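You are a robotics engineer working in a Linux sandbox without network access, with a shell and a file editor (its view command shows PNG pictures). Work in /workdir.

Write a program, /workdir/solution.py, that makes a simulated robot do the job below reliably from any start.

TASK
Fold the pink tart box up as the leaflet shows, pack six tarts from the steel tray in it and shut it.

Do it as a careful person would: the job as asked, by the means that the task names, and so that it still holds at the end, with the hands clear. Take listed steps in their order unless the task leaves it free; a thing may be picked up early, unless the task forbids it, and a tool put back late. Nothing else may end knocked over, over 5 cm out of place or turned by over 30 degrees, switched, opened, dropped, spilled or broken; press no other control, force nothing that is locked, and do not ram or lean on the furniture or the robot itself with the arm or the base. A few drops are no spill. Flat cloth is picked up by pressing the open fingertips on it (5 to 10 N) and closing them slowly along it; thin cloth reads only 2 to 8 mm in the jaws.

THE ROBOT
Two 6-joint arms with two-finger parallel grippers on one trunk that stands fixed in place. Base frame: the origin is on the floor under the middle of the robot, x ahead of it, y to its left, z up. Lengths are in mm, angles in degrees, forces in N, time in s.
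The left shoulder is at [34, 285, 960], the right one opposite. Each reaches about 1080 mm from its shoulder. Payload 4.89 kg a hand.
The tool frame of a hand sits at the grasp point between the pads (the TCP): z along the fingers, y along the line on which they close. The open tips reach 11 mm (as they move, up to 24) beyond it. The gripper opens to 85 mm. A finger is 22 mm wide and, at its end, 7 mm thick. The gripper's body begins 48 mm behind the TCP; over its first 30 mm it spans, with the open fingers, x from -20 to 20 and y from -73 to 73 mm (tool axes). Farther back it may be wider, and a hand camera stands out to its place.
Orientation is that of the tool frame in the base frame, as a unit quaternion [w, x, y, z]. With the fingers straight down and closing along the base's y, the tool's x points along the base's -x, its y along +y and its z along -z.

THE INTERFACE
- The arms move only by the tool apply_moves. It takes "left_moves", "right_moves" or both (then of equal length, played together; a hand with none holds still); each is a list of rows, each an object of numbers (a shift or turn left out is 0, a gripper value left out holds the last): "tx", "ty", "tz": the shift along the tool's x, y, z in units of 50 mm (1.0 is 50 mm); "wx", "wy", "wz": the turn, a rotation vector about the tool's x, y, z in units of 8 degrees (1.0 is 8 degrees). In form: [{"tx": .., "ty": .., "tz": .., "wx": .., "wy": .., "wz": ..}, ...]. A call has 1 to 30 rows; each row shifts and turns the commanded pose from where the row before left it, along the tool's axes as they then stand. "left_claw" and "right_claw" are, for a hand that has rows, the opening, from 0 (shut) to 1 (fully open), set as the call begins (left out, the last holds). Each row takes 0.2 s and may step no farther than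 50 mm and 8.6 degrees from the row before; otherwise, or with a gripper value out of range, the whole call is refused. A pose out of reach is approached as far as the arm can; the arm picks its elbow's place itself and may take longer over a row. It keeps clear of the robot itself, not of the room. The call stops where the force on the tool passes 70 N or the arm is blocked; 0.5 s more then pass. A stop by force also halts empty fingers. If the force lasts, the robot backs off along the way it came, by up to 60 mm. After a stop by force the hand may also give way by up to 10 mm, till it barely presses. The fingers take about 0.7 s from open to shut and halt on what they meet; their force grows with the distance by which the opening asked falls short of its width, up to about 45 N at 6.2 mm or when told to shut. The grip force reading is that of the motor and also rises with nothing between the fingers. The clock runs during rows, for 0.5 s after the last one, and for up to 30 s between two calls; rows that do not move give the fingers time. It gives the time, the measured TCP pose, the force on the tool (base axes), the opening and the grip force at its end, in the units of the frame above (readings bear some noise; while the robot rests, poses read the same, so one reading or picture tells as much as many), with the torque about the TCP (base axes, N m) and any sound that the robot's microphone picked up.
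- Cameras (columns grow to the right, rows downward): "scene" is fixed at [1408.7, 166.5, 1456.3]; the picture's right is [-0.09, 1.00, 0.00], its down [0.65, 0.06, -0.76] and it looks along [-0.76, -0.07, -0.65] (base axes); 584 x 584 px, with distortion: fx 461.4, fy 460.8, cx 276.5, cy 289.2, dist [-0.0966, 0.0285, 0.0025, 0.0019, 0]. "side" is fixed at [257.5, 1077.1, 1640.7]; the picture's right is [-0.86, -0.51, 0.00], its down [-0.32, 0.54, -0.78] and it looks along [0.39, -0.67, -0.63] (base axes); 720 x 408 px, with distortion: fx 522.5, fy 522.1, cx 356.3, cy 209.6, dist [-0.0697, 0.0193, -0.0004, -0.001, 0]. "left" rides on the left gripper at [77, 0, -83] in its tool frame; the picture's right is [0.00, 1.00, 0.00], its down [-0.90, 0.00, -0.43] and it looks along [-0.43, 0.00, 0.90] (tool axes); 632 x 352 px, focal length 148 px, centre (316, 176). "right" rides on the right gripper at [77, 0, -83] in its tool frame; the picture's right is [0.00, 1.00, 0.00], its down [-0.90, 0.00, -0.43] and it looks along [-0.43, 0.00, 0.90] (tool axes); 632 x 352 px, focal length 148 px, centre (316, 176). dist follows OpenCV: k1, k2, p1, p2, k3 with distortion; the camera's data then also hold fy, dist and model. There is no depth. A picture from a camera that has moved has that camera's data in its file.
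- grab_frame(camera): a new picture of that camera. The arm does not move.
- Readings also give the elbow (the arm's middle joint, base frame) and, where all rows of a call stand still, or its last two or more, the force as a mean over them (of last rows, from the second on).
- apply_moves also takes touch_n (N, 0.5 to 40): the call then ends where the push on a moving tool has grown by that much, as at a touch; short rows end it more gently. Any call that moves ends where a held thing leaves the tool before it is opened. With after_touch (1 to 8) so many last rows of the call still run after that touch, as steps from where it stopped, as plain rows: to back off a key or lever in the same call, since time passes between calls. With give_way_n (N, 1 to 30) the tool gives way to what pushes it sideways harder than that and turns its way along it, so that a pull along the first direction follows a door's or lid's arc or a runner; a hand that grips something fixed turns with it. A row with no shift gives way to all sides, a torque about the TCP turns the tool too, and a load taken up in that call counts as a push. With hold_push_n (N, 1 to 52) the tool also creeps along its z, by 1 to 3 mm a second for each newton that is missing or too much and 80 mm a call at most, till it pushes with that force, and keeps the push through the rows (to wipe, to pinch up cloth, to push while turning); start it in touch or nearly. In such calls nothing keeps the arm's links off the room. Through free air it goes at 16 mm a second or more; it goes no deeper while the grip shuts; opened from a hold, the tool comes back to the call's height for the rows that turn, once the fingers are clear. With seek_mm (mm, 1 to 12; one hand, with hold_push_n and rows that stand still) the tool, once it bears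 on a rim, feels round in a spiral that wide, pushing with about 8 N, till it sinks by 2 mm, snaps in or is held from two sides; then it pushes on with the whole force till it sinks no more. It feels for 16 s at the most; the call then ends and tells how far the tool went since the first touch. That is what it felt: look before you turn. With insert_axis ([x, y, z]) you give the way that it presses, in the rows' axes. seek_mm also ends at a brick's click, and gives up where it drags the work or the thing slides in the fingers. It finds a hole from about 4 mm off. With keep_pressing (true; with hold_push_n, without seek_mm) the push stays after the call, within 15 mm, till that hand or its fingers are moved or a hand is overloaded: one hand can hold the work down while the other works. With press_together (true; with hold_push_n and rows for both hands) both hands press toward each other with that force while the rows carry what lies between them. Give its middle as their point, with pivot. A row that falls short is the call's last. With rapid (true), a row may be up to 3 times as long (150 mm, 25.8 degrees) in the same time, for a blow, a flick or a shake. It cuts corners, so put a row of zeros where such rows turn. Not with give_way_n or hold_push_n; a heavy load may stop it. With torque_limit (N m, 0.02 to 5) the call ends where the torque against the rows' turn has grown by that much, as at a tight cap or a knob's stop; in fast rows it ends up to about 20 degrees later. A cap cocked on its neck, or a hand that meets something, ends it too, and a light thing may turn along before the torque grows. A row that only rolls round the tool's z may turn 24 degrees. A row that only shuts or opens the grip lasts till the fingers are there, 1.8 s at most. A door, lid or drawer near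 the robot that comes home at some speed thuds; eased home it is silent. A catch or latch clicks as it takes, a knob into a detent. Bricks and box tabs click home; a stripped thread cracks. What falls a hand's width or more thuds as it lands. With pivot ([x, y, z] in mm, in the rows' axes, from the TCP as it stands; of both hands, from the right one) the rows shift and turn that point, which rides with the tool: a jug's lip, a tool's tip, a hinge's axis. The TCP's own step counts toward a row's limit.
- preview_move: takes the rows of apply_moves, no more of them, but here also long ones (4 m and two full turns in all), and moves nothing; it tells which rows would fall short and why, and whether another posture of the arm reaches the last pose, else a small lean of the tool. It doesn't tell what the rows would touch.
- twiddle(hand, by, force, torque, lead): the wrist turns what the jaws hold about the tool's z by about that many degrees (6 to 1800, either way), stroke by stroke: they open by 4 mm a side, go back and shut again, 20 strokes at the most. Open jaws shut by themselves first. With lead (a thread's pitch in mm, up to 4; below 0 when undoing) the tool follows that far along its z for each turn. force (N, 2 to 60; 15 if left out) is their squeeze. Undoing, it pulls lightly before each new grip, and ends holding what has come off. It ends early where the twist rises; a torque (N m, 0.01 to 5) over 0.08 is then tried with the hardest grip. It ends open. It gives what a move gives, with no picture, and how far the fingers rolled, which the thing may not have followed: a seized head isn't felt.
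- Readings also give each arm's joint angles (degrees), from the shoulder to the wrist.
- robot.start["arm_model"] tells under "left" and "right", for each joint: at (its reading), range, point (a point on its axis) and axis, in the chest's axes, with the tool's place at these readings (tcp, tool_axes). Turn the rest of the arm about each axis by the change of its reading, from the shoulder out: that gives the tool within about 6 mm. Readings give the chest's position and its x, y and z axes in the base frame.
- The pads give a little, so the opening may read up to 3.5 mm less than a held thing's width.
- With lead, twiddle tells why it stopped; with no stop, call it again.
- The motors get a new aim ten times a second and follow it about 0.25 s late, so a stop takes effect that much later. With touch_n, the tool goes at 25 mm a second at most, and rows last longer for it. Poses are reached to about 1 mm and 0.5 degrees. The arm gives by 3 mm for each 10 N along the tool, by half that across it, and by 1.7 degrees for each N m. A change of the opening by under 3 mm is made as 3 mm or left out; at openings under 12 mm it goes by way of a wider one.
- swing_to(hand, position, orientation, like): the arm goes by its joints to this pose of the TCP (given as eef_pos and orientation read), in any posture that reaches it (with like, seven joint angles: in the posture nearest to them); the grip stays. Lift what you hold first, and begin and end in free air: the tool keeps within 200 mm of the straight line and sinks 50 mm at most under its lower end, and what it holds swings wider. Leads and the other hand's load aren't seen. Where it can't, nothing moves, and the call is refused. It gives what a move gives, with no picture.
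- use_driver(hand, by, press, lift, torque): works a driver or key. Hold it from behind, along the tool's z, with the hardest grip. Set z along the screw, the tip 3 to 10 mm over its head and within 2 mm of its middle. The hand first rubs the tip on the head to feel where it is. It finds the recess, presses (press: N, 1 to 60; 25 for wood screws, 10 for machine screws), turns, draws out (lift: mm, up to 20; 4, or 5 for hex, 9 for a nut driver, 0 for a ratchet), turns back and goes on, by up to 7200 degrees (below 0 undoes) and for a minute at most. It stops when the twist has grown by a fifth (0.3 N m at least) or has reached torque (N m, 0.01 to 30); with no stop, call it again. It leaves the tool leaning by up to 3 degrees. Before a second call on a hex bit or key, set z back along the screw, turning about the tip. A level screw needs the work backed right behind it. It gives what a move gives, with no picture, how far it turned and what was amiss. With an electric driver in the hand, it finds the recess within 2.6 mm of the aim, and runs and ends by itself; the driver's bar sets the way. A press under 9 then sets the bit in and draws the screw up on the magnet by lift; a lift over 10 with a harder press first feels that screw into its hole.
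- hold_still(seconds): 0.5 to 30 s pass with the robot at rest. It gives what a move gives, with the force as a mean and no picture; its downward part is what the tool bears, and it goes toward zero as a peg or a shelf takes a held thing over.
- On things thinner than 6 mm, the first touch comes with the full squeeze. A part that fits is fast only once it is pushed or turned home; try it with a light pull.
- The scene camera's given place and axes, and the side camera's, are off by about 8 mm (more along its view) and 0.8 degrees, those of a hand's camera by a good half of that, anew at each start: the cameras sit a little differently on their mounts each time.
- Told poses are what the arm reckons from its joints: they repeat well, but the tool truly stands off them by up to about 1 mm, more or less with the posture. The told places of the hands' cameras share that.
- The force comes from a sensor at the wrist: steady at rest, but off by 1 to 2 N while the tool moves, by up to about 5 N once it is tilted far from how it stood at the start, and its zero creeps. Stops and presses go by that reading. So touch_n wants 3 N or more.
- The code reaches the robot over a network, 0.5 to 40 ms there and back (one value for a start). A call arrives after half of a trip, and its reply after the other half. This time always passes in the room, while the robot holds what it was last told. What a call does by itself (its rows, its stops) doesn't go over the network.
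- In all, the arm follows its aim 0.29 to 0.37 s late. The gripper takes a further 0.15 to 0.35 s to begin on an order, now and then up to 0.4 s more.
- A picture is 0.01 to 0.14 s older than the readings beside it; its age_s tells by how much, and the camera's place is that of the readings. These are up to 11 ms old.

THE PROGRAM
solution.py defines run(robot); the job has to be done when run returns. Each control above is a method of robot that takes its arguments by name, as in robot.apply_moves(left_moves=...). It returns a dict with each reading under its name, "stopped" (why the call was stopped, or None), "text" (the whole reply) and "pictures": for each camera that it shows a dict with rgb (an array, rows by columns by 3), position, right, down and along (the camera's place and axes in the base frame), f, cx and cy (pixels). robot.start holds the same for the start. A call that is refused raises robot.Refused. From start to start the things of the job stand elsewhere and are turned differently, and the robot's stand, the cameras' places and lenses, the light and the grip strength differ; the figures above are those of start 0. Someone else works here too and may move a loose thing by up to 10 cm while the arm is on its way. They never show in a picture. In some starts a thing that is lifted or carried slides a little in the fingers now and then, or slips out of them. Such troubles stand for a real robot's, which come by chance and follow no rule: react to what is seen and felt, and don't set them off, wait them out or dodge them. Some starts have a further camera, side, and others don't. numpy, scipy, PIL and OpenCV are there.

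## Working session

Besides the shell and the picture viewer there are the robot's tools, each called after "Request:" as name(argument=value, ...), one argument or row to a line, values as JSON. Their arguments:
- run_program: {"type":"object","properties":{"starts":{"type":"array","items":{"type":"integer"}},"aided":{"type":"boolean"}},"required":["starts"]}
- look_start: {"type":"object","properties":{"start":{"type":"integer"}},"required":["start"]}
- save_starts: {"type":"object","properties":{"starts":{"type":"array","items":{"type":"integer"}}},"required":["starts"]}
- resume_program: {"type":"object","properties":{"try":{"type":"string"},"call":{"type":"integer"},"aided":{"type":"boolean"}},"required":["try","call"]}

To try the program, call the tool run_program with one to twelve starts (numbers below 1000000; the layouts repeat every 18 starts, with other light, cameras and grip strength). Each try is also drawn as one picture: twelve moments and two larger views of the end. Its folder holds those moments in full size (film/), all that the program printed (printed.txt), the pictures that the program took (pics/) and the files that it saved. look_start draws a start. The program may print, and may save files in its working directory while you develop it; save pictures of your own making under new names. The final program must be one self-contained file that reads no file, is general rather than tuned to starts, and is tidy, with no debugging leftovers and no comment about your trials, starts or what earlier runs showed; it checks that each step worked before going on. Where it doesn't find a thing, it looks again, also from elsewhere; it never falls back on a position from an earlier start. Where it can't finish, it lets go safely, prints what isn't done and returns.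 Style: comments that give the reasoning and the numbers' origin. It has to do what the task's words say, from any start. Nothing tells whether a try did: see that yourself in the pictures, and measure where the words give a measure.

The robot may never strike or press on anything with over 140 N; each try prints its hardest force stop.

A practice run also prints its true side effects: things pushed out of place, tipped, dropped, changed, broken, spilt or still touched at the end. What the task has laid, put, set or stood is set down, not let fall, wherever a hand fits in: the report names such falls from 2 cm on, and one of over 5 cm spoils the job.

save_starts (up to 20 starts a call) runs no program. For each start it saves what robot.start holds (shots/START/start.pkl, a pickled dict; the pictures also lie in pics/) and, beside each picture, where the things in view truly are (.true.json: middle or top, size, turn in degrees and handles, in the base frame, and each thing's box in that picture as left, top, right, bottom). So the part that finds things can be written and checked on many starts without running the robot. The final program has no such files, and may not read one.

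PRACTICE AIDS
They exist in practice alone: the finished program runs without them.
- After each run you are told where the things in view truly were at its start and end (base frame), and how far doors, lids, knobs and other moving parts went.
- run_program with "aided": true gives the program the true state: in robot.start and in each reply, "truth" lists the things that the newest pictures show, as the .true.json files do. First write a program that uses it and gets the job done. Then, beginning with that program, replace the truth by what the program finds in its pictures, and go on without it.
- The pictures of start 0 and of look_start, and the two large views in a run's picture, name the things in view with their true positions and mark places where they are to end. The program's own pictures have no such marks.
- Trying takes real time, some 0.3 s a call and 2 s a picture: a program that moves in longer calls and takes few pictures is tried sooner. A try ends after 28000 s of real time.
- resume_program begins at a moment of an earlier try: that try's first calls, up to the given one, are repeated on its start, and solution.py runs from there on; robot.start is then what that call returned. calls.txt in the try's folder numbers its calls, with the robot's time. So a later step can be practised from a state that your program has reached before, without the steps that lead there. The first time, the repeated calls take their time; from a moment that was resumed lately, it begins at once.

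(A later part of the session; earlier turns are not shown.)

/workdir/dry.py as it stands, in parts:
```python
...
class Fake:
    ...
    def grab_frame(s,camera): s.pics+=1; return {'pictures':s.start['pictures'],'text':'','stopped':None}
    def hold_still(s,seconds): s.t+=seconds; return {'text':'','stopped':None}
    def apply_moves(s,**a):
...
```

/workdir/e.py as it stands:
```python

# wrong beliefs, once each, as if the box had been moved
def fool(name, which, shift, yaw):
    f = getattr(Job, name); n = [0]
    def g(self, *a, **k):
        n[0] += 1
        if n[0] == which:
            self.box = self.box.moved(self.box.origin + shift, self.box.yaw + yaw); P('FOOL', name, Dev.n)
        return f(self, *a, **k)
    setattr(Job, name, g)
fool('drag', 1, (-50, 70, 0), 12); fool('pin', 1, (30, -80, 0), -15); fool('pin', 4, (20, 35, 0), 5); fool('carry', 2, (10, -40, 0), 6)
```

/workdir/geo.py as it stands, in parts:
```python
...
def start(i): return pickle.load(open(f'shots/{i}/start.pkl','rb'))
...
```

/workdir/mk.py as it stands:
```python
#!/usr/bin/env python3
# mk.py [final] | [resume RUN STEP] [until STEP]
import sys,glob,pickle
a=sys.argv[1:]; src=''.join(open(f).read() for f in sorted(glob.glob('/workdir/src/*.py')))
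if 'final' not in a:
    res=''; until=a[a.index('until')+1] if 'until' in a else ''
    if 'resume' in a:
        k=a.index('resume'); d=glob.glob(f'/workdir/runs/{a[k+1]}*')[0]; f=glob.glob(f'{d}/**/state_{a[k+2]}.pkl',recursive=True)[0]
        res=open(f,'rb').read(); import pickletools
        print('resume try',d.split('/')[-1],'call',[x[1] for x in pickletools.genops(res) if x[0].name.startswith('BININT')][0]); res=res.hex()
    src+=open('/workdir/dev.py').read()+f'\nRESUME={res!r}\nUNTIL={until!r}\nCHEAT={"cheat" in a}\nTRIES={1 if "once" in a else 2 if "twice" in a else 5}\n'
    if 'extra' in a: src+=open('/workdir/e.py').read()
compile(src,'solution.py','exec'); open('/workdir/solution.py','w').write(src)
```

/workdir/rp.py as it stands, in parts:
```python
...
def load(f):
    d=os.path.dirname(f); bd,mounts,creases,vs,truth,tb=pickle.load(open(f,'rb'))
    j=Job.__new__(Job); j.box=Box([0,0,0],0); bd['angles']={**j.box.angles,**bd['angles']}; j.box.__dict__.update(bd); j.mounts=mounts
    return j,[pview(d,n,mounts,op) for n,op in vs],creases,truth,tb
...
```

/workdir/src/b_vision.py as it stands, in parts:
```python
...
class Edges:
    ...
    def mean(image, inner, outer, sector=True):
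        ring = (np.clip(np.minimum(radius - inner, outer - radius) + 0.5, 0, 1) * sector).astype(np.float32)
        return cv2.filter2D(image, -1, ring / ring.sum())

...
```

```bash
cd /workdir; cat > solution.py <<'E'
def run(robot):
    r = robot.start
    print(r['clock'], r['right_eef_pos'], r['right_gripper_width'], r['right_gripper_force'], r['right_contact_force'], r['stopped'])
    print(r['text'][:400])
E
grep -h -B1 -A3 "grip:" runs/05[23]*/detail.txt | head -5; grep -h "carry" runs/053_start16/detail.txt | head -24 | cut -c1-170
```

```text
#215 443.1 carry:1115 r[ 180 -428 60]F[-0 -0 -1]w56 g0.0 
#217 444.1 carry:1117 r[ 181 -424 33]F[-0 -0 -1]w56 g0.0 
#218 445.7 carry:1118 r[ 181 -424 9]F[-0 0 -0]w56 g0.0 
#219 447.5 carry:1120 r[ 181 -424 9]F[-0 0 2]w42 g3.1 
#221 449.5 carry:1121 r[ 180 -423 35]F[-1 1 -1]w42 g2.5 
#223 454.0 carry:1127 r[ 0 -23 65]F[-1 1 -1]w42 g3.0 
 confirm#224 carry:1128 q0.45 d3.5
#225 455.7 carry:1132 r[58 34 34]F[ 0 0 -1]w42 g2.9 
#227 456.5 carry:1134 r[60 34 31]F[ 0 1 -1]w42 g1.9 
#228 457.8 carry:1135 r[60 34 8]F[ 1 -0 1]w42 g2.6 
#229 460.2 carry:1135 r[60 34 79]F[-1 0 0]w52 g0.0 
#236 471.2 carry:1115 r[ 152 -352 60]F[-0 0 0]w56 g0.0 
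#238 472.1 carry:1117 r[ 152 -351 33]F[0 0 0]w56 g0.1 
#239 473.7 carry:1118 r[ 152 -351 8]F[-0 0 0]w56 g0.1 
#240 475.5 carry:1120 r[ 152 -351 8]F[-0 0 2]w43 g2.1 
#242 477.5 carry:1121 r[ 152 -351 34]F[-1 1 -1]w43 g1.6 
#244 481.4 carry:1127 r[ 0 -24 65]F[-1 -0 -0]w43 g1.5 
 confirm#245 carry:1128 q0.75 d3.0
#246 482.9 carry:1132 r[ 2 34 33]F[-0 0 -0]w43 g1.8 
#248 483.7 carry:1134 r[ 3 33 30]F[-0 0 -1]w43 g2.0 
#249 485.0 carry:1135 r[ 2 33 7]F[-1 0 0]w43 g1.7 
#250 487.4 carry:1135 r[ 3 33 78]F[ 0 -0 -1]w52 g0.0 
#257 498.6 carry:1115 r[ 124 -276 60]F[-1 1 -1]w56 g0.2 
#259 499.5 carry:1117 r[ 124 -276 33]F[-0 -1 -0]w56 g0.1 
```

Request:
resume_program(
  try="057_start106",
  call=215,
)

```text
start 106: the program ran to its end; ended at 427 s after 0 calls; force stops 0; side effects: none; picture: runs/058_start106/film.png
truly, at the start (base frame, mm): pink tart box middle [777.0, 62.0, 741.0], turned -6.0 degrees; tart middle [795.0, -395.0, 754.0], turned 20.0 degrees; pink tart box inside top [777.0, 63.0, 742.0], turned -6.0 degrees; tart middle [843.0, -293.0, 754.0], turned 89.0 degrees; tart middle [740.0, -247.0, 754.0], turned 112.0 degrees; tart middle [768.0, -321.0, 754.0], turned 66.0 degrees; tart middle [815.0, -219.0, 754.0], turned 135.0 degrees; tart middle [870.0, -367.0, 754.0], turned 43.0 degrees; pink tart box left side middle [650.0, 75.0, 741.0], turned to 0.0 degrees (shut 90.0, open 0.0); pink tart box left back ear middle [661.0, 176.0, 741.0], turned to 0.0 degrees (shut 90.0, open 0.0); pink tart box left front ear middle [639.0, -27.0, 741.0], turned to -0.0 degrees (shut 90.0, open 0.0); pink tart box left lid wing middle [681.0, 276.0, 741.0], turned to 0.0 degrees (shut 90.0, open 0.0); steel tray middle [805.0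, -307.0, 746.0], turned 20.0 degrees; pink tart box back wall middle [787.0, 163.0, 741.0], turned to -0.0 degrees (shut 90.0, open 0.0); pink tart box front wall middle [766.0, -40.0, 741.0], turned to -0.0 degrees (shut 90.0, open 0.0); pink tart box wall top middle [763.0, -69.0, 741.0], turned to -0.0 degrees (shut 90.0, open 0.0)
truly, at the end (base frame, mm): pink tart box middle [695.0, 60.0, 741.0], turned 0.0 degrees; tart middle [750.0, 92.0, 753.0], turned 43.0 degrees; pink tart box inside top [695.0, 62.0, 742.0], turned 0.0 degrees; tart middle [843.0, -293.0, 754.0], turned 89.0 degrees; tart middle [740.0, -247.0, 754.0], turned 112.0 degrees; tart middle [768.0, -321.0, 754.0], turned 66.0 degrees; tart middle [815.0, -219.0, 754.0], turned 135.0 degrees; tart middle [795.0, -395.0, 754.0], turned 20.0 degrees; pink tart box right back ear middle [767.0, 134.0, 767.0], turned to 89.4 degrees (shut 90.0, open 0.0); pink tart box right side middle [796.0, 61.0, 768.0], turned to 90.0 degrees (shut 90.0, open 0.0); pink tart box back wall middle [694.0, 158.0, 756.0], turned to 34.7 degrees (shut 90.0, open 0.0); pink tart box wall top middle [696.0, -13.0, 794.0], turned to 88.2 degrees (shut 90.0, open 0.0); pink tart box right front ear middle [768.0, -12.0, 767.0], turned to 89.6 degrees (shut 90.0, open 0.0); pink tart box inner wall middle [696.0, -9.0, 768.0], turned to 91.0 degrees (shut 90.0, open 0.0); pink tart box front wall middle [696.0, -15.0, 768.0], turned to 89.5 degrees (shut 90.0, open 0.0); pink tart box right lid wing middle [789.0, 230.0, 830.0], turned to 94.0 degrees (shut 90.0, open 0.0)
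truly, parts that move: pink tart box left side turns from 90 (shut) to 0 (open) degrees: 0 at the start, -1.3 to 163.8 on the way, 90 at the end; pink tart box left back ear turns from 90 (shut) to 0 (open) degrees: 0 at the start, -79.8 to 165.4 on the way, 87.1 at the end; pink tart box left front ear turns from 90 (shut) to 0 (open) degrees: -0 at the start, -79.8 to 164.9 on the way, 89.6 at the end; pink tart box left lid wing turns from 90 (shut) to 0 (open) degrees: 0 at the start, -0.5 to 172 on the way, 93.6 at the end; pink tart box back wall turns from 90 (shut) to 0 (open) degrees: -0 at the start, -0.1 to 34.7 on the way, 34.7 at the end; pink tart box front wall turns from 90 (shut) to 0 (open) degrees: -0 at the start, -0.1 to 90 on the way, 89.5 at the end; pink tart box wall top turns from 90 (shut) to 0 (open) degrees: -0 at the start, -0 to 128.8 on the way, 88.2 at the end; pink tart box inner wall turns from 90 (shut) to 0 (open) degrees: -0 at the start, -0 to 107 on the way, 91 at the end
426.6 [750.3, 92.2, 843.4] 52.0 0.0 [-0.6, 0.0, -0.7] None
clock: 426.6
left_eef_pos: [570.0, 511.6, 847.7]
left_orientation: [-0.005, 0.006, 0.924, -0.383]
left_contact_force: [1.4, -0.5, -0.1]
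left_ft_torque: [-0.06, 0.14, -0.08]
left_gripper_width: 0.0
left_gripper_force: 30.4
left_joint angles: [-40.5, 26.5, 0.0, 106.2, 99.2, 58.1, -51.1]
left_elbow: [208.9, 537.8, 1340.1]
right_eef_pos: [750.3, 92.2, 843.4]
right_orientation: [0.0, -0.386, 0.923, -0.
```

```bash
cd /workdir; cat > solution.py <<'E'
def run(robot):
    def show(tag, r):
        print(tag, r['clock'], r.get('right_eef_pos'), 'w', r.get('right_gripper_width'), 'g', r.get('right_gripper_force'), r.get('right_contact_force'), r['stopped'])
    show('start', robot.start)
    z = dict(tx=0, ty=0, tz=0, wx=0, wy=0, wz=0)
    r = robot.apply_moves(right_moves=[z] * 4, right_claw=42 / 85); show('grip', r)
    if r['stopped']:
        r = robot.apply_moves(right_moves=[z] * 1, right_claw=42 / 85); show('again', r)
    for _ in range(3):
        show('hold', robot.hold_still(seconds=0.5))
E
```

```text
(no output)
```

Request:
resume_program(
  try="057_start106",
  call=268,
)

```text
start 106: the program ran to its end; ended at 502 s after 5 calls; force stops 0; side effects: jam tart1 broken; jam tart1 is still touched; picture: runs/059_start106/film.png
truly, at the start (base frame, mm): pink tart box middle [777.0, 62.0, 741.0], turned -6.0 degrees; tart middle [795.0, -395.0, 754.0], turned 20.0 degrees; pink tart box inside top [777.0, 63.0, 742.0], turned -6.0 degrees; tart middle [843.0, -293.0, 754.0], turned 89.0 degrees; tart middle [740.0, -247.0, 754.0], turned 112.0 degrees; tart middle [768.0, -321.0, 754.0], turned 66.0 degrees; tart middle [815.0, -219.0, 754.0], turned 135.0 degrees; tart middle [870.0, -367.0, 754.0], turned 43.0 degrees; pink tart box left side middle [650.0, 75.0, 741.0], turned to 0.0 degrees (shut 90.0, open 0.0); pink tart box left back ear middle [661.0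, 176.0, 741.0], turned to 0.0 degrees (shut 90.0, open 0.0); pink tart box left front ear middle [639.0, -27.0, 741.0], turned to -0.0 degrees (shut 90.0, open 0.0); pink tart box left lid wing middle [681.0, 276.0, 741.0], turned to 0.0 degrees (shut 90.0, open 0.0); steel tray middle [805.0, -307.0, 746.0], turned 20.0 degrees; pink tart box back wall middle [787.0, 163.0, 741.0], turned to -0.0 degrees (shut 90.0, open 0.0); pink tart box front wall middle [766.0, -40.0, 741.0], turned to -0.0 degrees (shut 90.0, open 0.0); pink tart box wall top middle [763.0, -69.0, 741.0], turned to -0.0 degrees (shut 90.0, open 0.0)
truly, at the end (base frame, mm): pink tart box middle [695.0, 60.0, 741.0], turned 1.0 degrees; tart middle [750.0, 92.0, 753.0], turned 43.0 degrees; pink tart box inside top [695.0, 62.0, 742.0], turned 1.0 degrees; tart middle [696.0, 91.0, 753.0], turned 90.0 degrees; tart middle [751.0, 37.0, 753.0], turned 135.0 degrees; tart middle [768.0, -321.0, 754.0], turned 66.0 degrees; tart middle [796.0, -396.0, 754.0], turned 20.0 degrees; tart middle [740.0, -247.0, 754.0], turned 112.0 degrees; steel tray middle [805.0, -307.0, 746.0], turned 20.0 degrees; pink tart box lid flap middle [693.0, 291.0, 873.0], turned to 70.7 degrees (shut 90.0, open 0.0); pink tart box left lid wing middle [598.0, 228.0, 830.0], turned to 93.6 degrees (shut 90.0, open 0.0); pink tart box lid middle [694.0, 238.0, 812.0], turned to -0.1 degrees (shut 90.0, open 0.0); pink tart box right lid wing middle [790.0, 230.0, 830.0], turned to 94.0 degrees (shut 90.0, open 0.0); pink tart box back wall middle [694.0, 158.0, 756.0], turned to 34.7 degrees (shut 90.0, open 0.0); pink tart box left back ear middle [622.0, 134.0, 767.0], turned to 87.1 degrees (shut 90.0, open 0.0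); pink tart box front wall middle [696.0, -16.0, 768.0], turned to 89.5 degrees (shut 90.0, open 0.0)
truly, parts that move: pink tart box left side turns from 90 (shut) to 0 (open) degrees: 0 at the start, 0 to 90 on the way, 90 at the end; pink tart box left back ear turns from 90 (shut) to 0 (open) degrees: 0 at the start, 0 to 87.1 on the way, 87.1 at the end; pink tart box left front ear turns from 90 (shut) to 0 (open) degrees: -0 at the start, -0 to -0 on the way, -0 at the end; pink tart box left lid wing turns from 90 (shut) to 0 (open) degrees: 0 at the start, 0 to 93.6 on the way, 93.6 at the end; pink tart box back wall turns from 90 (shut) to 0 (open) degrees: -0 at the start, -0 to 34.7 on the way, 34.7 at the end; pink tart box front wall turns from 90 (shut) to 0 (open) degrees: -0 at the start, -0 to 89.5 on the way, 89.5 at the end; pink tart box wall top turns from 90 (shut) to 0 (open) degrees: -0 at the start, -0 to 88.2 on the way, 88.2 at the end; pink tart box right back ear turns from 90 (shut) to 0 (open) degrees: 89.4 at the start, 89.4 to 89.4 on the way, 89.4 at the end
start 495.8 [797.3, -395.1, 772.3] w 56.4 g 0.0 [0.5, 0.0, 0.3] None
grip 497.8 [797.2, -395.1, 772.4] w 42.4 g 0.6 [0.6, 0.1, 0.1] stopped in row 4 (right hand): the held thing left the tool; the commanded pose is now the measured one
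again 498.6 [797.3, -395.1, 772.5] w 42.4 g 1.2 [0.3, 0.1, -0.1] None
hold 499.6 [797.3, -395.2, 772.5] w 42.4 g 0.5 [0.6, 0.0, -0.2] None
hold 500.6 [797.3, -395.2, 772.5] w 42.4 g 0.5 [0.4, 0.2, 0.0] None
hold 501.7 [797.3, -395.2, 772.4] w 42.4 g 0.8 [0.5, -0.1, 0.2] None
```

```bash
cd /workdir; cat > solution.py <<'E'
import time
def run(robot):
    def show(tag, r):
        print(tag, r.get('clock'), r.get('right_eef_pos'), 'w', r.get('right_gripper_width'), 'g', r.get('right_gripper_force'), r.get('right_contact_force'), r['stopped'])
    z = dict(tx=0, ty=0, tz=0, wx=0, wy=0, wz=0)
    r = robot.grab_frame(camera='right'); print(list(r)); show('frame', r)
    r = robot.preview_move(right_moves=[z]); print(list(r)); show('prev', r)
    r = robot.apply_moves(right_moves=[z] * 4, right_claw=48 / 85); show('48', r)
    show('hold', robot.hold_still(seconds=0.5))
    r = robot.apply_moves(right_moves=[z] * 4, right_claw=45 / 85); show('45', r)
    show('hold', robot.hold_still(seconds=0.5))
    r = robot.apply_moves(right_moves=[z] * 4, right_claw=42 / 85); show('42', r)
    show('hold', robot.hold_still(seconds=0.5))
    show('hold', robot.hold_still(seconds=0.5))
    r = robot.grab_frame(camera='right')
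E
```

```text
(no output)
```

Request:
resume_program(
  try="057_start106",
  call=268,
)

```text
start 106: the program ran to its end; ended at 505 s after 10 calls; force stops 0; side effects: jam tart1 broken; jam tart1 is still touched; picture: runs/060_start106/film.png
truly, at the start (base frame, mm): pink tart box middle [777.0, 62.0, 741.0], turned -6.0 degrees; tart middle [795.0, -395.0, 754.0], turned 20.0 degrees; pink tart box inside top [777.0, 63.0, 742.0], turned -6.0 degrees; tart middle [843.0, -293.0, 754.0], turned 89.0 degrees; tart middle [740.0, -247.0, 754.0], turned 112.0 degrees; tart middle [768.0, -321.0, 754.0], turned 66.0 degrees; tart middle [815.0, -219.0, 754.0], turned 135.0 degrees; tart middle [870.0, -367.0, 754.0], turned 43.0 degrees; pink tart box left side middle [650.0, 75.0, 741.0], turned to 0.0 degrees (shut 90.0, open 0.0); pink tart box left back ear middle [661.0, 176.0, 741.0], turned to 0.0 degrees (shut 90.0, open 0.0); pink tart box left front ear middle [639.0, -27.0, 741.0], turned to -0.0 degrees (shut 90.0, open 0.0); pink tart box left lid wing middle [681.0, 276.0, 741.0], turned to 0.0 degrees (shut 90.0, open 0.0); steel tray middle [805.0, -307.0, 746.0], turned 20.0 degrees; pink tart box back wall middle [787.0, 163.0, 741.0], turned to -0.0 degrees (shut 90.0, open 0.0); pink tart box front wall middle [766.0, -40.0, 741.0], turned to -0.0 degrees (shut 90.0, open 0.0); pink tart box wall top middle [763.0, -69.0, 741.0], turned to -0.0 degrees (shut 90.0, open 0.0)
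truly, at the end (base frame, mm): pink tart box middle [695.0, 60.0, 741.0], turned 1.0 degrees; tart middle [750.0, 92.0, 753.0], turned 43.0 degrees; pink tart box inside top [695.0, 62.0, 742.0], turned 1.0 degrees; tart middle [696.0, 91.0, 753.0], turned 90.0 degrees; tart middle [751.0, 37.0, 753.0], turned 135.0 degrees; tart middle [768.0, -321.0, 754.0], turned 66.0 degrees; tart middle [796.0, -396.0, 754.0], turned 20.0 degrees; tart middle [740.0, -247.0, 754.0], turned 112.0 degrees; steel tray middle [805.0, -307.0, 746.0], turned 20.0 degrees; pink tart box lid flap middle [693.0, 291.0, 873.0], turned to 70.7 degrees (shut 90.0, open 0.0); pink tart box left lid wing middle [598.0, 228.0, 830.0], turned to 93.6 degrees (shut 90.0, open 0.0); pink tart box lid middle [694.0, 238.0, 812.0], turned to -0.1 degrees (shut 90.0, open 0.0); pink tart box right lid wing middle [790.0, 230.0, 830.0], turned to 94.0 degrees (shut 90.0, open 0.0); pink tart box back wall middle [694.0, 158.0, 756.0], turned to 34.7 degrees (shut 90.0, open 0.0); pink tart box left back ear middle [622.0, 134.0, 767.0], turned to 87.1 degrees (shut 90.0, open 0.0); pink tart box front wall middle [696.0, -16.0, 768.0], turned to 89.5 degrees (shut 90.0, open 0.0)
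truly, parts that move: pink tart box left side turns from 90 (shut) to 0 (open) degrees: 0 at the start, 0 to 0 on the way, 0 at the end; pink tart box left back ear turns from 90 (shut) to 0 (open) degrees: 0 at the start, 0 to 87.1 on the way, 87.1 at the end; pink tart box left front ear turns from 90 (shut) to 0 (open) degrees: -0 at the start, -0 to -0 on the way, -0 at the end; pink tart box left lid wing turns from 90 (shut) to 0 (open) degrees: 0 at the start, 0 to 93.6 on the way, 93.6 at the end; pink tart box back wall turns from 90 (shut) to 0 (open) degrees: -0 at the start, -0 to 34.7 on the way, 34.7 at the end; pink tart box front wall turns from 90 (shut) to 0 (open) degrees: -0 at the start, -0 to 89.5 on the way, 89.5 at the end; pink tart box wall top turns from 90 (shut) to 0 (open) degrees: -0 at the start, -0 to -0 on the way, -0 at the end; pink tart box lid flap turns from 90 (shut) to 0 (open) degrees: 70.7 at the start, 70.7 to 70.7 on the way, 70.7 at the end
['stopped', 'text', 'taken', 'pictures']
frame None None w None g None None None
['stopped', 'text', 'every row is in reach', 'pictures']
prev None None w None g None None None
48 497.7 [797.2, -395.1, 772.3] w 48.4 g 0.0 [0.6, 0.2, 0.2] None
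hold 498.7 [797.3, -395.2, 772.3] w 48.4 g 0.0 [0.5, -0.2, 0.4] None
45 500.1 [797.3, -395.2, 772.8] w 44.0 g 1.4 [0.7, -0.2, 1.5] None
hold 501.1 [797.3, -395.1, 772.7] w 44.0 g 1.3 [0.6, -0.5, 1.3] None
42 502.9 [797.2, -395.1, 772.4] w 42.8 g 0.3 [0.8, -0.1, -0.1] stopped in row 4 (right hand): the held thing left the tool; the commanded pose is now the measured one
hold 503.9 [797.3, -395.1, 772.5] w 42.8 g 0.4 [0.5, 0.1, -0.1] None
hold 504.9 [797.3, -395.1, 772.5] w 42.8 g 0.5 [0.7, -0.3, -0.1] None
```

```bash
cd /workdir; cat > solution.py <<'E'
def run(robot):
    def show(tag, r):
        print(tag, r.get('clock'), r.get('right_eef_pos'), 'w', r.get('right_gripper_width'), 'g', r.get('right_gripper_force'), r.get('right_contact_force'), r['stopped'])
    z = dict(tx=0, ty=0, tz=0, wx=0, wy=0, wz=0)
    print(robot.start['right_orientation'])
    r = robot.apply_moves(right_moves=[z] * 4, right_claw=48 / 85); show('48', r)
    show('hold', robot.hold_still(seconds=0.5))
    r = robot.apply_moves(right_moves=[z] * 4, right_claw=45 / 85); show('45', r)
    show('hold', robot.hold_still(seconds=0.5))
    r = robot.grab_frame(camera='right')
E
```

```text
(no output)
```

Request:
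resume_program(
  try="057_start106",
  call=268,
)

```text
start 106: the program ran to its end; ended at 501 s after 5 calls; force stops 0; side effects: jam tart1 is still touched; picture: runs/061_start106/film.png
truly, at the start (base frame, mm): pink tart box middle [777.0, 62.0, 741.0], turned -6.0 degrees; tart middle [795.0, -395.0, 754.0], turned 20.0 degrees; pink tart box inside top [777.0, 63.0, 742.0], turned -6.0 degrees; tart middle [843.0, -293.0, 754.0], turned 89.0 degrees; tart middle [740.0, -247.0, 754.0], turned 112.0 degrees; tart middle [768.0, -321.0, 754.0], turned 66.0 degrees; tart middle [815.0, -219.0, 754.0], turned 135.0 degrees; tart middle [870.0, -367.0, 754.0], turned 43.0 degrees; pink tart box left side middle [650.0, 75.0, 741.0], turned to 0.0 degrees (shut 90.0, open 0.0); pink tart box left back ear middle [661.0, 176.0, 741.0], turned to 0.0 degrees (shut 90.0, open 0.0); pink tart box left front ear middle [639.0, -27.0, 741.0], turned to -0.0 degrees (shut 90.0, open 0.0); pink tart box left lid wing middle [681.0, 276.0, 741.0], turned to 0.0 degrees (shut 90.0, open 0.0); steel tray middle [805.0, -307.0, 746.0], turned 20.0 degrees; pink tart box back wall middle [787.0, 163.0, 741.0], turned to -0.0 degrees (shut 90.0, open 0.0); pink tart box front wall middle [766.0, -40.0, 741.0], turned to -0.0 degrees (shut 90.0, open 0.0); pink tart box wall top middle [763.0, -69.0, 741.0], turned to -0.0 degrees (shut 90.0, open 0.0)
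truly, at the end (base frame, mm): pink tart box middle [695.0, 60.0, 741.0], turned 1.0 degrees; tart middle [750.0, 92.0, 753.0], turned 43.0 degrees; pink tart box inside top [695.0, 62.0, 742.0], turned 1.0 degrees; tart middle [696.0, 91.0, 753.0], turned 90.0 degrees; tart middle [751.0, 37.0, 753.0], turned 135.0 degrees; tart middle [768.0, -321.0, 754.0], turned 66.0 degrees; tart middle [796.0, -396.0, 754.0], turned 20.0 degrees; tart middle [740.0, -247.0, 754.0], turned 112.0 degrees; steel tray middle [805.0, -307.0, 746.0], turned 20.0 degrees; pink tart box lid flap middle [693.0, 291.0, 873.0], turned to 70.7 degrees (shut 90.0, open 0.0); pink tart box left lid wing middle [598.0, 228.0, 830.0], turned to 93.6 degrees (shut 90.0, open 0.0); pink tart box lid middle [694.0, 238.0, 812.0], turned to -0.1 degrees (shut 90.0, open 0.0); pink tart box right lid wing middle [790.0, 230.0, 830.0], turned to 94.0 degrees (shut 90.0, open 0.0); pink tart box back wall middle [694.0, 158.0, 756.0], turned to 34.7 degrees (shut 90.0, open 0.0); pink tart box left back ear middle [622.0, 134.0, 767.0], turned to 87.1 degrees (shut 90.0, open 0.0); pink tart box front wall middle [696.0, -16.0, 768.0], turned to 89.5 degrees (shut 90.0, open 0.0)
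truly, parts that move: pink tart box left side turns from 90 (shut) to 0 (open) degrees: 0 at the start, 0 to 0 on the way, 0 at the end; pink tart box left back ear turns from 90 (shut) to 0 (open) degrees: 0 at the start, 0 to 87.1 on the way, 87.1 at the end; pink tart box left front ear turns from 90 (shut) to 0 (open) degrees: -0 at the start, -0 to -0 on the way, -0 at the end; pink tart box left lid wing turns from 90 (shut) to 0 (open) degrees: 0 at the start, 0 to 93.6 on the way, 93.6 at the end; pink tart box back wall turns from 90 (shut) to 0 (open) degrees: -0 at the start, -0 to 34.7 on the way, 34.7 at the end; pink tart box front wall turns from 90 (shut) to 0 (open) degrees: -0 at the start, -0 to 89.5 on the way, 89.5 at the end; pink tart box wall top turns from 90 (shut) to 0 (open) degrees: -0 at the start, -0 to -0 on the way, -0 at the end; pink tart box lid flap turns from 90 (shut) to 0 (open) degrees: 70.7 at the start, 70.7 to 70.7 on the way, 70.7 at the end
[-0.002, -0.388, 0.922, 0.0]
48 497.6 [797.2, -395.1, 772.3] w 48.4 g 0.1 [0.7, 0.1, 0.4] None
hold 498.6 [797.3, -395.2, 772.3] w 48.4 g 0.2 [0.4, -0.1, 0.3] None
45 500.1 [797.3, -395.2, 772.8] w 44.0 g 1.4 [0.6, -0.1, 1.6] None
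hold 501.1 [797.3, -395.2, 772.8] w 44.0 g 1.2 [0.7, -0.2, 1.3] None
```

```bash
cd /workdir; python3 - <<'E'
import glob,re
for f in sorted(glob.glob('runs/05[0-5]*/detail.txt')):
    L=[l for l in open(f) if ' carry:' in l and l.startswith('#')]
    out=[];cur=''
    for l in L:
        m=re.search(r'F\[\s*(\S+)\s+(\S+)\s+(\S+)\]w(\d+) g(\S+)',l)
        if not m: continue
        w=int(m[4])
        if w<50: cur+=f" {w}/{m[5]}"+(f"z{m[3]}" if not cur or 'STOP' in prev else '')+('!' if 'STOP' in l else '')
        elif cur: out.append(' '.join(cur.split()[:4])); cur=''
        prev=l
    print(f[5:16],' | '.join(out))
E
```

```text
050_start0/ 43/1.9z1 43/1.8 43/1.2 43/1.2 | 43/1.2z2 43/1.3 43/1.9 43/1.6 | 43/1.9z2 43/1.5 43/0.8 43/1.3 | 43/2.1z1 43/2.3 43/1.7 43/0.9 | 42/1.5z2 42/1.4 42/1.8 42/1.2 | 43/0.9z2 43/1.4 43/0.5 43/0.6 | 44/1.5z2 44/1.0 44/0.7 44/1.1
050_start1/ 44/1.5z2 44/1.7 44/1.0 44/0.9 | 44/1.5z2 44/1.4 44/1.1 44/1.3 | 44/1.7z2 44/1.1 44/1.2 44/0.8 | 44/2.1z2 44/1.1 44/1.6 44/1.3 | 44/0.8z2 44/0.7 44/1.2 44/1.3 | 44/1.8z2 44/1.0 44/1.3 44/0.5
050_start13 44/1.2z2 44/0.8 44/0.6 44/0.7 | 44/0.0z0! | 44/0.7z-0 44/0.6 44/0.8 44/0.3 | 43/1.4z1 43/1.3 43/0.9 43/1.2 | 44/1.0z1 44/0.6 44/1.2 44/0.9 | 44/0.8z2 44/0.8 44/0.9 44/0.7 | 43/1.1z1! 43/1.5z0 43/1.1 43/1.1
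050_start15 44/0.6z-0! 44/1.0z-0 44/0.7 44/0.8 | 44/2.6z1! 44/0.7z1 44/1.3 44/1.9 | 44/1.9z0! 44/0.9z0 44/1.1 44/1.0 | 43/1.5z2 43/1.3 43/1.2 43/0.4 | 44/1.1z-0! 44/0.7z-0 44/1.2 44/1.0 | 44/0.6z1! 44/0.4z0 44/0.9 44/0.6
050_start2/ 44/1.5z2 44/1.2 44/1.4 44/1.0 | 44/1.4z2 44/1.6 44/1.0 44/1.5 | 44/1.2z2 44/1.7 44/2.3 44/1.1 | 44/1.9z2 44/1.6 44/1.3 44/1.3 | 44/1.9z2 44/1.3 44/1.4 44/1.4 | 44/1.7z2 44/1.8 44/1.4 44/1.2
050_start3/ 44/1.2z1 44/0.0! | 44/0.1z-1! 44/0.5z-1 44/1.3 44/0.7
052_start10 43/2.7z-0! 43/1.7z0 43/1.7 43/1.8 | 43/2.3z-0! 43/2.5z-0 43/2.2 43/2.3 | 42/2.1z2 42/2.3 42/2.4 42/2.0 | 43/2.5z2 43/1.7 43/2.4 43/2.3 | 44/5.6z0! 42/2.1z1 42/2.5 42/1.3 | 43/1.8z2 43/2.2 43/2.2 43/2.1
052_start14 43/1.9z1 43/1.5 43/1.3 43/1.0 | 41/3.2z2 41/2.6 41/2.3 41/2.8 | 43/1.0z0! 43/1.1z0 43/1.2 43/1.1 | 41/2.5z2 41/2.2 41/2.4 41/2.4 | 43/1.5z2 43/1.3 43/1.5 43/1.0 | 41/3.0z2 41/2.5 41/2.6 41/2.0
052_start3/ 43/1.4z1 43/0.9 43/0.9 43/1.0 | 43/2.2z1 43/1.1 43/1.0 43/1.5 | 43/1.3z2 43/1.8 43/1.1 43/1.0 | 43/1.5z1 43/1.5 43/1.3 43/1.9 | 43/1.8z1 42/0.1! | 43/2.0z2 43/1.4 43/0.2 43/1.2 | 43/1.4z2 43/1.2 43/1.2 43/1.0
052_start6/ 43/2.6z2 43/1.5 43/1.9 43/2.0 | 43/1.2z1 43/2.0 43/2.0 43/1.6 | 43/2.3z2 43/2.2 43/1.6 43/2.2 | 43/1.5z1 43/1.2 43/1.6 43/1.4 | 43/1.3z1 43/2.2 43/1.5 43/2.4 | 43/1.0z0! 43/1.3z0 43/1.6 43/2.2
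052_start7/ 43/6.0z1 42/1.3 42/2.2 42/1.9 | 43/1.6z1 42/1.9 42/1.9 42/1.9 | 43/1.1z0! 43/2.0z0 43/1.6 43/1.8 | 43/1.7z1 43/1.3 43/1.9 43/1.3 | 44/7.1z1! 43/1.8z1 43/1.8 43/2.2 | 43/1.9z0 43/1.3 43/1.4 43/2.3
052_start8/ 43/1.5z2 43/1.8 43/1.6 43/1.5 | 43/0.8z1! 43/1.2z-0 43/0.9 43/1.1 | 43/2.4z1! 43/1.8z2 43/1.4 43/1.7 | 42/2.7z2 42/2.3 42/2.7 42/2.4 | 43/1.3z2 43/1.3 43/1.5 43/1.7 | 43/1.2z0! 43/1.3z0 43/0.9 43/0.9
053_start11 43/0.6z0! 43/0.5z0 43/0.8 43/1.2 | 41/3.3z2 41/3.2 41/3.2 41/2.9 | 41/3.3z3 41/2.7 41/3.0 41/2.6 | 43/1.6z2 43/1.0 43/1.6 43/2.0 | 41/3.6z4 41/2.6 41/2.7 41/2.7 | 42/3.5z1 42/2.3 42/2.4 42/2.6
053_start12 43/1.7z0 43/2.0 43/2.0 43/1.1 | 44/1.8z1 44/1.7 | 43/1.6z1 43/1.6 | 44/1.4z2 44/1.7
053_start16 42/3.1z2 42/2.5 42/3.0 42/2.9 | 43/2.1z2 43/1.6 43/1.5 43/1.8 | 42/2.6z1 42/2.2 42/2.2 42/2.4 | 42/2.3z0 42/1.8 42/2.0 42/1.9 | 43/2.2z1 43/2.0 43/2.1 43/1.4 | 42/2.4z2 42/1.8 42/1.4 42/2.1
053_start17 43/1.7z2 43/1.6 43/1.6 43/1.2 | 43/1.3z1! 43/1.6z0 43/1.4 43/1.8 | 39/22.6z2! 43/0.7z0 43/0.5 43/0.6 | 43/0.9z0! 42/0.8z1 42/0.8 42/0.5 | 44/1.5z0! 43/1.1z0 43/0.7 43/1.5 | 43/1.3z2 42/1.6 42/1.7 42/1.5
053_start9/ 43/1.6z2 43/1.5 43/1.4 43/1.6 | 43/1.3z1! 43/1.7z1 43/2.2 43/1.5 | 43/2.2z2 43/1.0 43/1.3 43/1.6 | 43/1.4z1 43/2.3 42/1.3 42/1.3 | 43/2.0z2 43/1.7 43/1.3 43/1.5 | 43/1.4z2! 43/1.3z1 43/2.2 43/1.3
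054_start12 
054_start17 43/1.5z2 43/1.4 43/1.3 43/1.8 | 43/2.0z1 43/1.7 43/2.2 43/1.5 | 43/1.2z1 43/2.0 43/1.2 43/1.9 | 43/1.5z1 43/1.2 43/1.5 43/1.3 | 42/1.5z0! 42/2.0z0 42/1.5 42/1.5 | 42/1.6z1! 42/1.6z1 42/1.4 42/1.8 | 43/1.4z2 43/1.0 43/1.4 43/1.6
055_start12 43/1.9z2 43/1.6 43/1.7 43/1.8 | 43/1.7z1 43/1.7 43/1.9 43/1.8 | 44/2.3z1 44/1.6 44/1.6 44/1.4 | 44/1.9z1 43/1.4 43/2.1 43/2.1 | 43/2.2z1 43/1.5 43/1.7 43/1.5 | 44/1.4z1 44/1.6 44/1.5 44/1.6 | 43/2.1z1 43/1.4 43/1.5 43/1.6
```

```bash
cd /workdir; python3 - <<'E'
import glob,cv2,numpy as np
fs=[sorted(glob.glob(f'runs/{r}_start106/pics/*right.png'))[k] for r,k in (('060',-2),('061',-1),('060',-1))]
print(fs)
cv2.imwrite('v/a.png',np.hstack([cv2.resize(cv2.imread(f)[130:270,246:386],None,fx=4,fy=4,interpolation=cv2.INTER_CUBIC) for f in fs]))
E
cat shots/16/pics/*right.true.json | python3 -c "
import json,sys
d=json.load(sys.stdin)
d=d if isinstance(d,list) else d.get('things',d)
print([t for t in d if t['name']=='tart'][:2])"
```

```text
['runs/060_start106/pics/314_right.png', 'runs/061_start106/pics/318_right.png', 'runs/060_start106/pics/323_right.png']
[{'name': 'tart', 'centre': [795.0, -395.0, 754.0], 'size': [48.0, 48.0, 20.0], 'yaw': 20.0, 'tilt': 0, 'foot_top_z': [744.0, 764.0], 'box': [317, 225, 332, 240]}, {'name': 'tart', 'centre': [843.0, -293.0, 754.0], 'size': [48.0, 48.0, 20.0], 'yaw': 89.0, 'tilt': 0, 'foot_top_z': [744.0, 764.0], 'box': [348, 236, 363, 250]}]
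```

View /workdir/v/a.png

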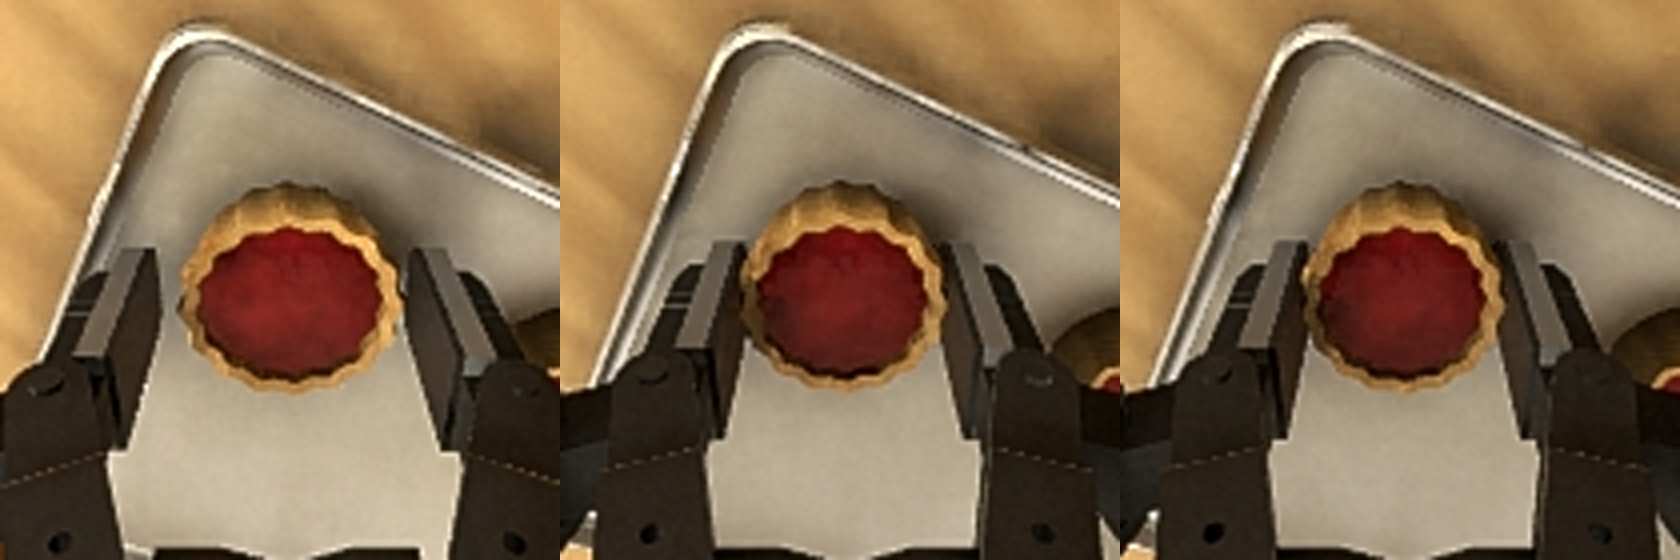

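```bash
cd /workdir
cat > probe.py <<'E'
import time, numpy as np, cv2
z = dict(tx=0, ty=0, tz=0, wx=0, wy=0, wz=0)
def gap(p):
    g = p['rgb'][228:238, 256:376].astype(float).mean((0, 2)); lo, hi = np.percentile(g, 5), np.median(g[45:75])
    return np.clip((g - lo) / (hi - lo), 0, 1)[np.convolve(g > (lo + hi) / 2, np.ones(5), 'same') > 0].sum()
def show(tag, r):
    print(tag, r.get('clock'), 'w', r.get('right_gripper_width'), 'g', r.get('right_gripper_force'), 'fz', r['right_contact_force'][2], (r['stopped'] or '')[:40])
def trace(robot, w, n=22, dt=0.06):
    r = robot.apply_moves(right_moves=[{**z, 'tx': 0.004}], right_claw=w / 85); show(f'claw {w}', r); out = []; t0 = r['clock']
    for _ in range(n):
        r = robot.grab_frame(camera='right'); out.append((r['taken'], gap(r['pictures']['right']))); time.sleep(dt)
    r = robot.apply_moves(right_moves=[{**z, 'tx': -0.004}]); k = r['right_gripper_width'] / gap(robot.grab_frame(camera='right')['pictures']['right'])
    print('   ', out[0][0], out[-1][0], ' '.join(f'{g * k:.1f}' for t, g in out)); show('   end', r)
E
cat probe.py > solution.py; cat >> solution.py <<'E'
def run(robot):
    for w in (45, 56, 44, 56, 43, 56, 42, 56, 42):
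        if w == 56: show('open', robot.apply_moves(right_moves=[z] * 4, right_claw=w / 85))
        else: trace(robot, w)
E
```

```text
(no output)
```

Request:
resume_program(
  try="057_start106",
  call=268,
)

```text
start 106: the program ran to its end; ended at 523 s after 129 calls; force stops 0; side effects: jam tart1 is still touched; picture: runs/062_start106/film.png
truly, at the start (base frame, mm): pink tart box middle [777.0, 62.0, 741.0], turned -6.0 degrees; tart middle [795.0, -395.0, 754.0], turned 20.0 degrees; pink tart box inside top [777.0, 63.0, 742.0], turned -6.0 degrees; tart middle [843.0, -293.0, 754.0], turned 89.0 degrees; tart middle [740.0, -247.0, 754.0], turned 112.0 degrees; tart middle [768.0, -321.0, 754.0], turned 66.0 degrees; tart middle [815.0, -219.0, 754.0], turned 135.0 degrees; tart middle [870.0, -367.0, 754.0], turned 43.0 degrees; pink tart box left side middle [650.0, 75.0, 741.0], turned to 0.0 degrees (shut 90.0, open 0.0); pink tart box left back ear middle [661.0, 176.0, 741.0], turned to 0.0 degrees (shut 90.0, open 0.0); pink tart box left front ear middle [639.0, -27.0, 741.0], turned to -0.0 degrees (shut 90.0, open 0.0); pink tart box left lid wing middle [681.0, 276.0, 741.0], turned to 0.0 degrees (shut 90.0, open 0.0); steel tray middle [805.0, -307.0, 746.0], turned 20.0 degrees; pink tart box back wall middle [787.0, 163.0, 741.0], turned to -0.0 degrees (shut 90.0, open 0.0); pink tart box front wall middle [766.0, -40.0, 741.0], turned to -0.0 degrees (shut 90.0, open 0.0); pink tart box wall top middle [763.0, -69.0, 741.0], turned to -0.0 degrees (shut 90.0, open 0.0)
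truly, at the end (base frame, mm): pink tart box middle [695.0, 60.0, 741.0], turned 1.0 degrees; tart middle [750.0, 92.0, 753.0], turned 43.0 degrees; pink tart box inside top [695.0, 62.0, 742.0], turned 1.0 degrees; tart middle [696.0, 91.0, 753.0], turned 90.0 degrees; tart middle [751.0, 37.0, 753.0], turned 135.0 degrees; tart middle [768.0, -321.0, 754.0], turned 66.0 degrees; tart middle [796.0, -396.0, 754.0], turned 20.0 degrees; tart middle [740.0, -247.0, 754.0], turned 112.0 degrees; steel tray middle [805.0, -307.0, 746.0], turned 20.0 degrees; pink tart box lid flap middle [693.0, 291.0, 873.0], turned to 70.7 degrees (shut 90.0, open 0.0); pink tart box left lid wing middle [598.0, 228.0, 830.0], turned to 93.6 degrees (shut 90.0, open 0.0); pink tart box lid middle [694.0, 238.0, 812.0], turned to -0.1 degrees (shut 90.0, open 0.0); pink tart box right lid wing middle [790.0, 230.0, 830.0], turned to 94.0 degrees (shut 90.0, open 0.0); pink tart box back wall middle [694.0, 158.0, 756.0], turned to 34.7 degrees (shut 90.0, open 0.0); pink tart box left back ear middle [622.0, 134.0, 767.0], turned to 87.1 degrees (shut 90.0, open 0.0); pink tart box front wall middle [696.0, -16.0, 768.0], turned to 89.5 degrees (shut 90.0, open 0.0)
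truly, parts that move: pink tart box left side turns from 90 (shut) to 0 (open) degrees: 0 at the start, 0 to 0 on the way, 0 at the end; pink tart box left back ear turns from 90 (shut) to 0 (open) degrees: 0 at the start, 0 to 87.1 on the way, 87.1 at the end; pink tart box left front ear turns from 90 (shut) to 0 (open) degrees: -0 at the start, -0 to -0 on the way, -0 at the end; pink tart box left lid wing turns from 90 (shut) to 0 (open) degrees: 0 at the start, 0 to 93.6 on the way, 93.6 at the end; pink tart box back wall turns from 90 (shut) to 0 (open) degrees: -0 at the start, -0 to 34.7 on the way, 34.7 at the end; pink tart box front wall turns from 90 (shut) to 0 (open) degrees: -0 at the start, -0 to 89.5 on the way, 89.5 at the end; pink tart box wall top turns from 90 (shut) to 0 (open) degrees: -0 at the start, -0 to -0 on the way, -0 at the end; pink tart box lid flap turns from 90 (shut) to 0 (open) degrees: 70.7 at the start, 70.7 to 70.7 on the way, 70.7 at the end
claw 45 497.0 w 44.0 g 1.8 fz 0.1 
      44.2 44.1 44.0 44.0 44.0 44.0 44.0 44.0 44.0 44.0 44.0 44.0 44.0 44.0 44.0 44.0 44.0 44.0 44.0 44.0 44.0 44.0
   end 499.6 w 44.0 g 1.0 fz 0.0 
open 501.5 w 56.4 g 0.0 fz 0.2 
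claw 44 502.7 w 43.6 g 2.4 fz 1.0 
      43.7 43.6 43.7 43.6 43.6 43.6 43.6 43.6 43.6 43.6 43.6 43.5 43.6 43.6 43.6 43.6 43.6 43.6 43.6 43.6 43.6 43.6
   end 505.4 w 43.6 g 1.4 fz 1.4 
open 507.2 w 56.4 g 0.0 fz 0.1 
claw 43 508.6 w 43.2 g 1.4 fz 1.5 
      43.3 43.2 43.3 43.2 43.2 43.2 43.2 43.2 43.2 43.2 43.2 43.2 43.2 43.3 43.3 43.2 43.2 43.2 43.2 43.2 43.2 43.3
   end 511.2 w 43.2 g 2.1 fz 1.5 
open 513.1 w 56.4 g 0.1 fz 0.0 
claw 42 514.5 w 41.2 g 3.2 fz 2.6 
      41.2 41.2 41.2 41.2 41.2 41.1 41.2 41.2 41.2 41.2 41.3 41.1 41.1 41.1 41.2 41.2 41.2 41.2 41.1 41.2 41.2 41.2
   end 517.1 w 41.2 g 4.0 fz 2.6 
open 519.1 w 56.4 g 0.1 fz 0.2 
claw 42 520.6 w 41.2 g 2.9 fz 2.0 
      41.2 41.2 41.2 41.3 41.3 41.2 41.2 41.3 41.3 41.2 41.2 41.2 41.2 41.2 41.3 41.2 41.3 41.3 41.3 41.2 41.3 41.2
   end 523.2 w 41.2 g 3.4 fz 2.4
```

```bash
cd /workdir; cat > probe2.py <<'E'
import time, random
z = dict(tx=0, ty=0, tz=0, wx=0, wy=0, wz=0)
def series(robot, w, n, moving=False, start=56):
    out = []; random.seed(w)
    for k in range(n):
        time.sleep(random.random() * 0.1)
        t = robot.apply_moves(right_moves=[z], right_claw=start / 85)['clock']
        time.sleep(random.random() * 0.1)
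        r = robot.apply_moves(right_moves=[{**z, 'tx': 0.004 * (-1) ** k}] if moving else [z] * 4, right_claw=w / 85)
        s = robot.hold_still(seconds=0.5)
        out.append(f"{r['clock'] - t:.1f}:{r['right_gripper_width']}" + (f"!{r['right_gripper_force']}" if r['stopped'] else '') + (f">{s['right_gripper_width']}" if s['right_gripper_width'] != r['right_gripper_width'] else '') + f"/{s['right_gripper_force']}")
    print(w, moving, ' '.join(out))
E
cat probe2.py > solution.py; cat >> solution.py <<'E'
def run(robot):
    series(robot, 45, 12); series(robot, 44, 30)
E
```

```text
(no output)
```

Request:
resume_program(
  try="057_start106",
  call=268,
)

```text
start 106: the program ran to its end; ended at 674 s after 126 calls; force stops 0; side effects: jam tart1 is still touched; picture: runs/063_start106/film.png
truly, at the start (base frame, mm): pink tart box middle [777.0, 62.0, 741.0], turned -6.0 degrees; tart middle [795.0, -395.0, 754.0], turned 20.0 degrees; pink tart box inside top [777.0, 63.0, 742.0], turned -6.0 degrees; tart middle [843.0, -293.0, 754.0], turned 89.0 degrees; tart middle [740.0, -247.0, 754.0], turned 112.0 degrees; tart middle [768.0, -321.0, 754.0], turned 66.0 degrees; tart middle [815.0, -219.0, 754.0], turned 135.0 degrees; tart middle [870.0, -367.0, 754.0], turned 43.0 degrees; pink tart box left side middle [650.0, 75.0, 741.0], turned to 0.0 degrees (shut 90.0, open 0.0); pink tart box left back ear middle [661.0, 176.0, 741.0], turned to 0.0 degrees (shut 90.0, open 0.0); pink tart box left front ear middle [639.0, -27.0, 741.0], turned to -0.0 degrees (shut 90.0, open 0.0); pink tart box left lid wing middle [681.0, 276.0, 741.0], turned to 0.0 degrees (shut 90.0, open 0.0); steel tray middle [805.0, -307.0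, 746.0], turned 20.0 degrees; pink tart box back wall middle [787.0, 163.0, 741.0], turned to -0.0 degrees (shut 90.0, open 0.0); pink tart box front wall middle [766.0, -40.0, 741.0], turned to -0.0 degrees (shut 90.0, open 0.0); pink tart box wall top middle [763.0, -69.0, 741.0], turned to -0.0 degrees (shut 90.0, open 0.0)
truly, at the end (base frame, mm): pink tart box middle [695.0, 60.0, 741.0], turned 1.0 degrees; tart middle [750.0, 92.0, 753.0], turned 43.0 degrees; pink tart box inside top [695.0, 62.0, 742.0], turned 1.0 degrees; tart middle [696.0, 91.0, 753.0], turned 90.0 degrees; tart middle [751.0, 37.0, 753.0], turned 135.0 degrees; tart middle [768.0, -321.0, 754.0], turned 66.0 degrees; tart middle [796.0, -396.0, 754.0], turned 19.0 degrees; tart middle [740.0, -247.0, 754.0], turned 112.0 degrees; steel tray middle [805.0, -307.0, 746.0], turned 20.0 degrees; pink tart box lid flap middle [693.0, 291.0, 873.0], turned to 70.7 degrees (shut 90.0, open 0.0); pink tart box left lid wing middle [598.0, 228.0, 830.0], turned to 93.6 degrees (shut 90.0, open 0.0); pink tart box lid middle [694.0, 238.0, 812.0], turned to -0.1 degrees (shut 90.0, open 0.0); pink tart box right lid wing middle [790.0, 230.0, 830.0], turned to 94.0 degrees (shut 90.0, open 0.0); pink tart box back wall middle [694.0, 158.0, 756.0], turned to 34.7 degrees (shut 90.0, open 0.0); pink tart box left back ear middle [622.0, 134.0, 767.0], turned to 87.1 degrees (shut 90.0, open 0.0); pink tart box front wall middle [696.0, -16.0, 768.0], turned to 89.5 degrees (shut 90.0, open 0.0)
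truly, parts that move: pink tart box left side turns from 90 (shut) to 0 (open) degrees: 0 at the start, 0 to 0 on the way, 0 at the end; pink tart box left back ear turns from 90 (shut) to 0 (open) degrees: 0 at the start, 0 to 87.1 on the way, 87.1 at the end; pink tart box left front ear turns from 90 (shut) to 0 (open) degrees: -0 at the start, -0 to -0 on the way, -0 at the end; pink tart box left lid wing turns from 90 (shut) to 0 (open) degrees: 0 at the start, 0 to 93.6 on the way, 93.6 at the end; pink tart box back wall turns from 90 (shut) to 0 (open) degrees: -0 at the start, -0 to 34.7 on the way, 34.7 at the end; pink tart box front wall turns from 90 (shut) to 0 (open) degrees: -0 at the start, -0 to 89.5 on the way, 89.5 at the end; pink tart box wall top turns from 90 (shut) to 0 (open) degrees: -0 at the start, -0 to -0 on the way, -0 at the end; pink tart box lid flap turns from 90 (shut) to 0 (open) degrees: 70.7 at the start, 70.7 to 70.7 on the way, 70.7 at the end
45 False 1.8:44.0/1.4 2.0:44.4/1.3 1.8:45.2/0.9 2.0:44.0/1.5 2.0:45.2!0.0/0.5 1.9:45.2/0.1 1.9:45.6/0.3 1.9:45.6/0.3 1.9:45.6/0.6 1.9:45.6/0.4 1.7:44.8>45.2/0.8 1.8:45.2/0.0
44 False 1.9:44.4/1.0 1.9:43.6/1.2 2.4:43.2/1.5 1.8:44.4/0.7 1.8:44.4/0.6 2.1:43.2/1.2 1.8:44.0!0.0>44.4/0.6 1.8:44.4/0.7 2.1:42.8/1.1 1.8:42.4>42.8/1.2 2.0:42.8/1.5 1.9:42.8/1.2 2.1:42.8/1.4 1.9:42.8/1.5 2.2:42.8/1.4 2.1:42.8/1.0 1.9:44.4/0.2 2.1:42.8/1.2 2.1:42.4>42.8/1.6 1.9:44.4/0.2 1.8:44.8/0.0 1.8:42.8/1.0 2.1:42.8/0.8 1.9:42.8/1.4 2.1:42.8/1.2 1.9:42.8/1.1 2.0:42.8/1.0 1.9:44.4/0.2 2.1:42.8/1.2 1.7:42.8/0.9
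```

```bash
cd /workdir; cat probe2.py > solution.py; cat >> solution.py <<'E'
def run(robot):
    series(robot, 43, 24)
E
```

```text
(no output)
```

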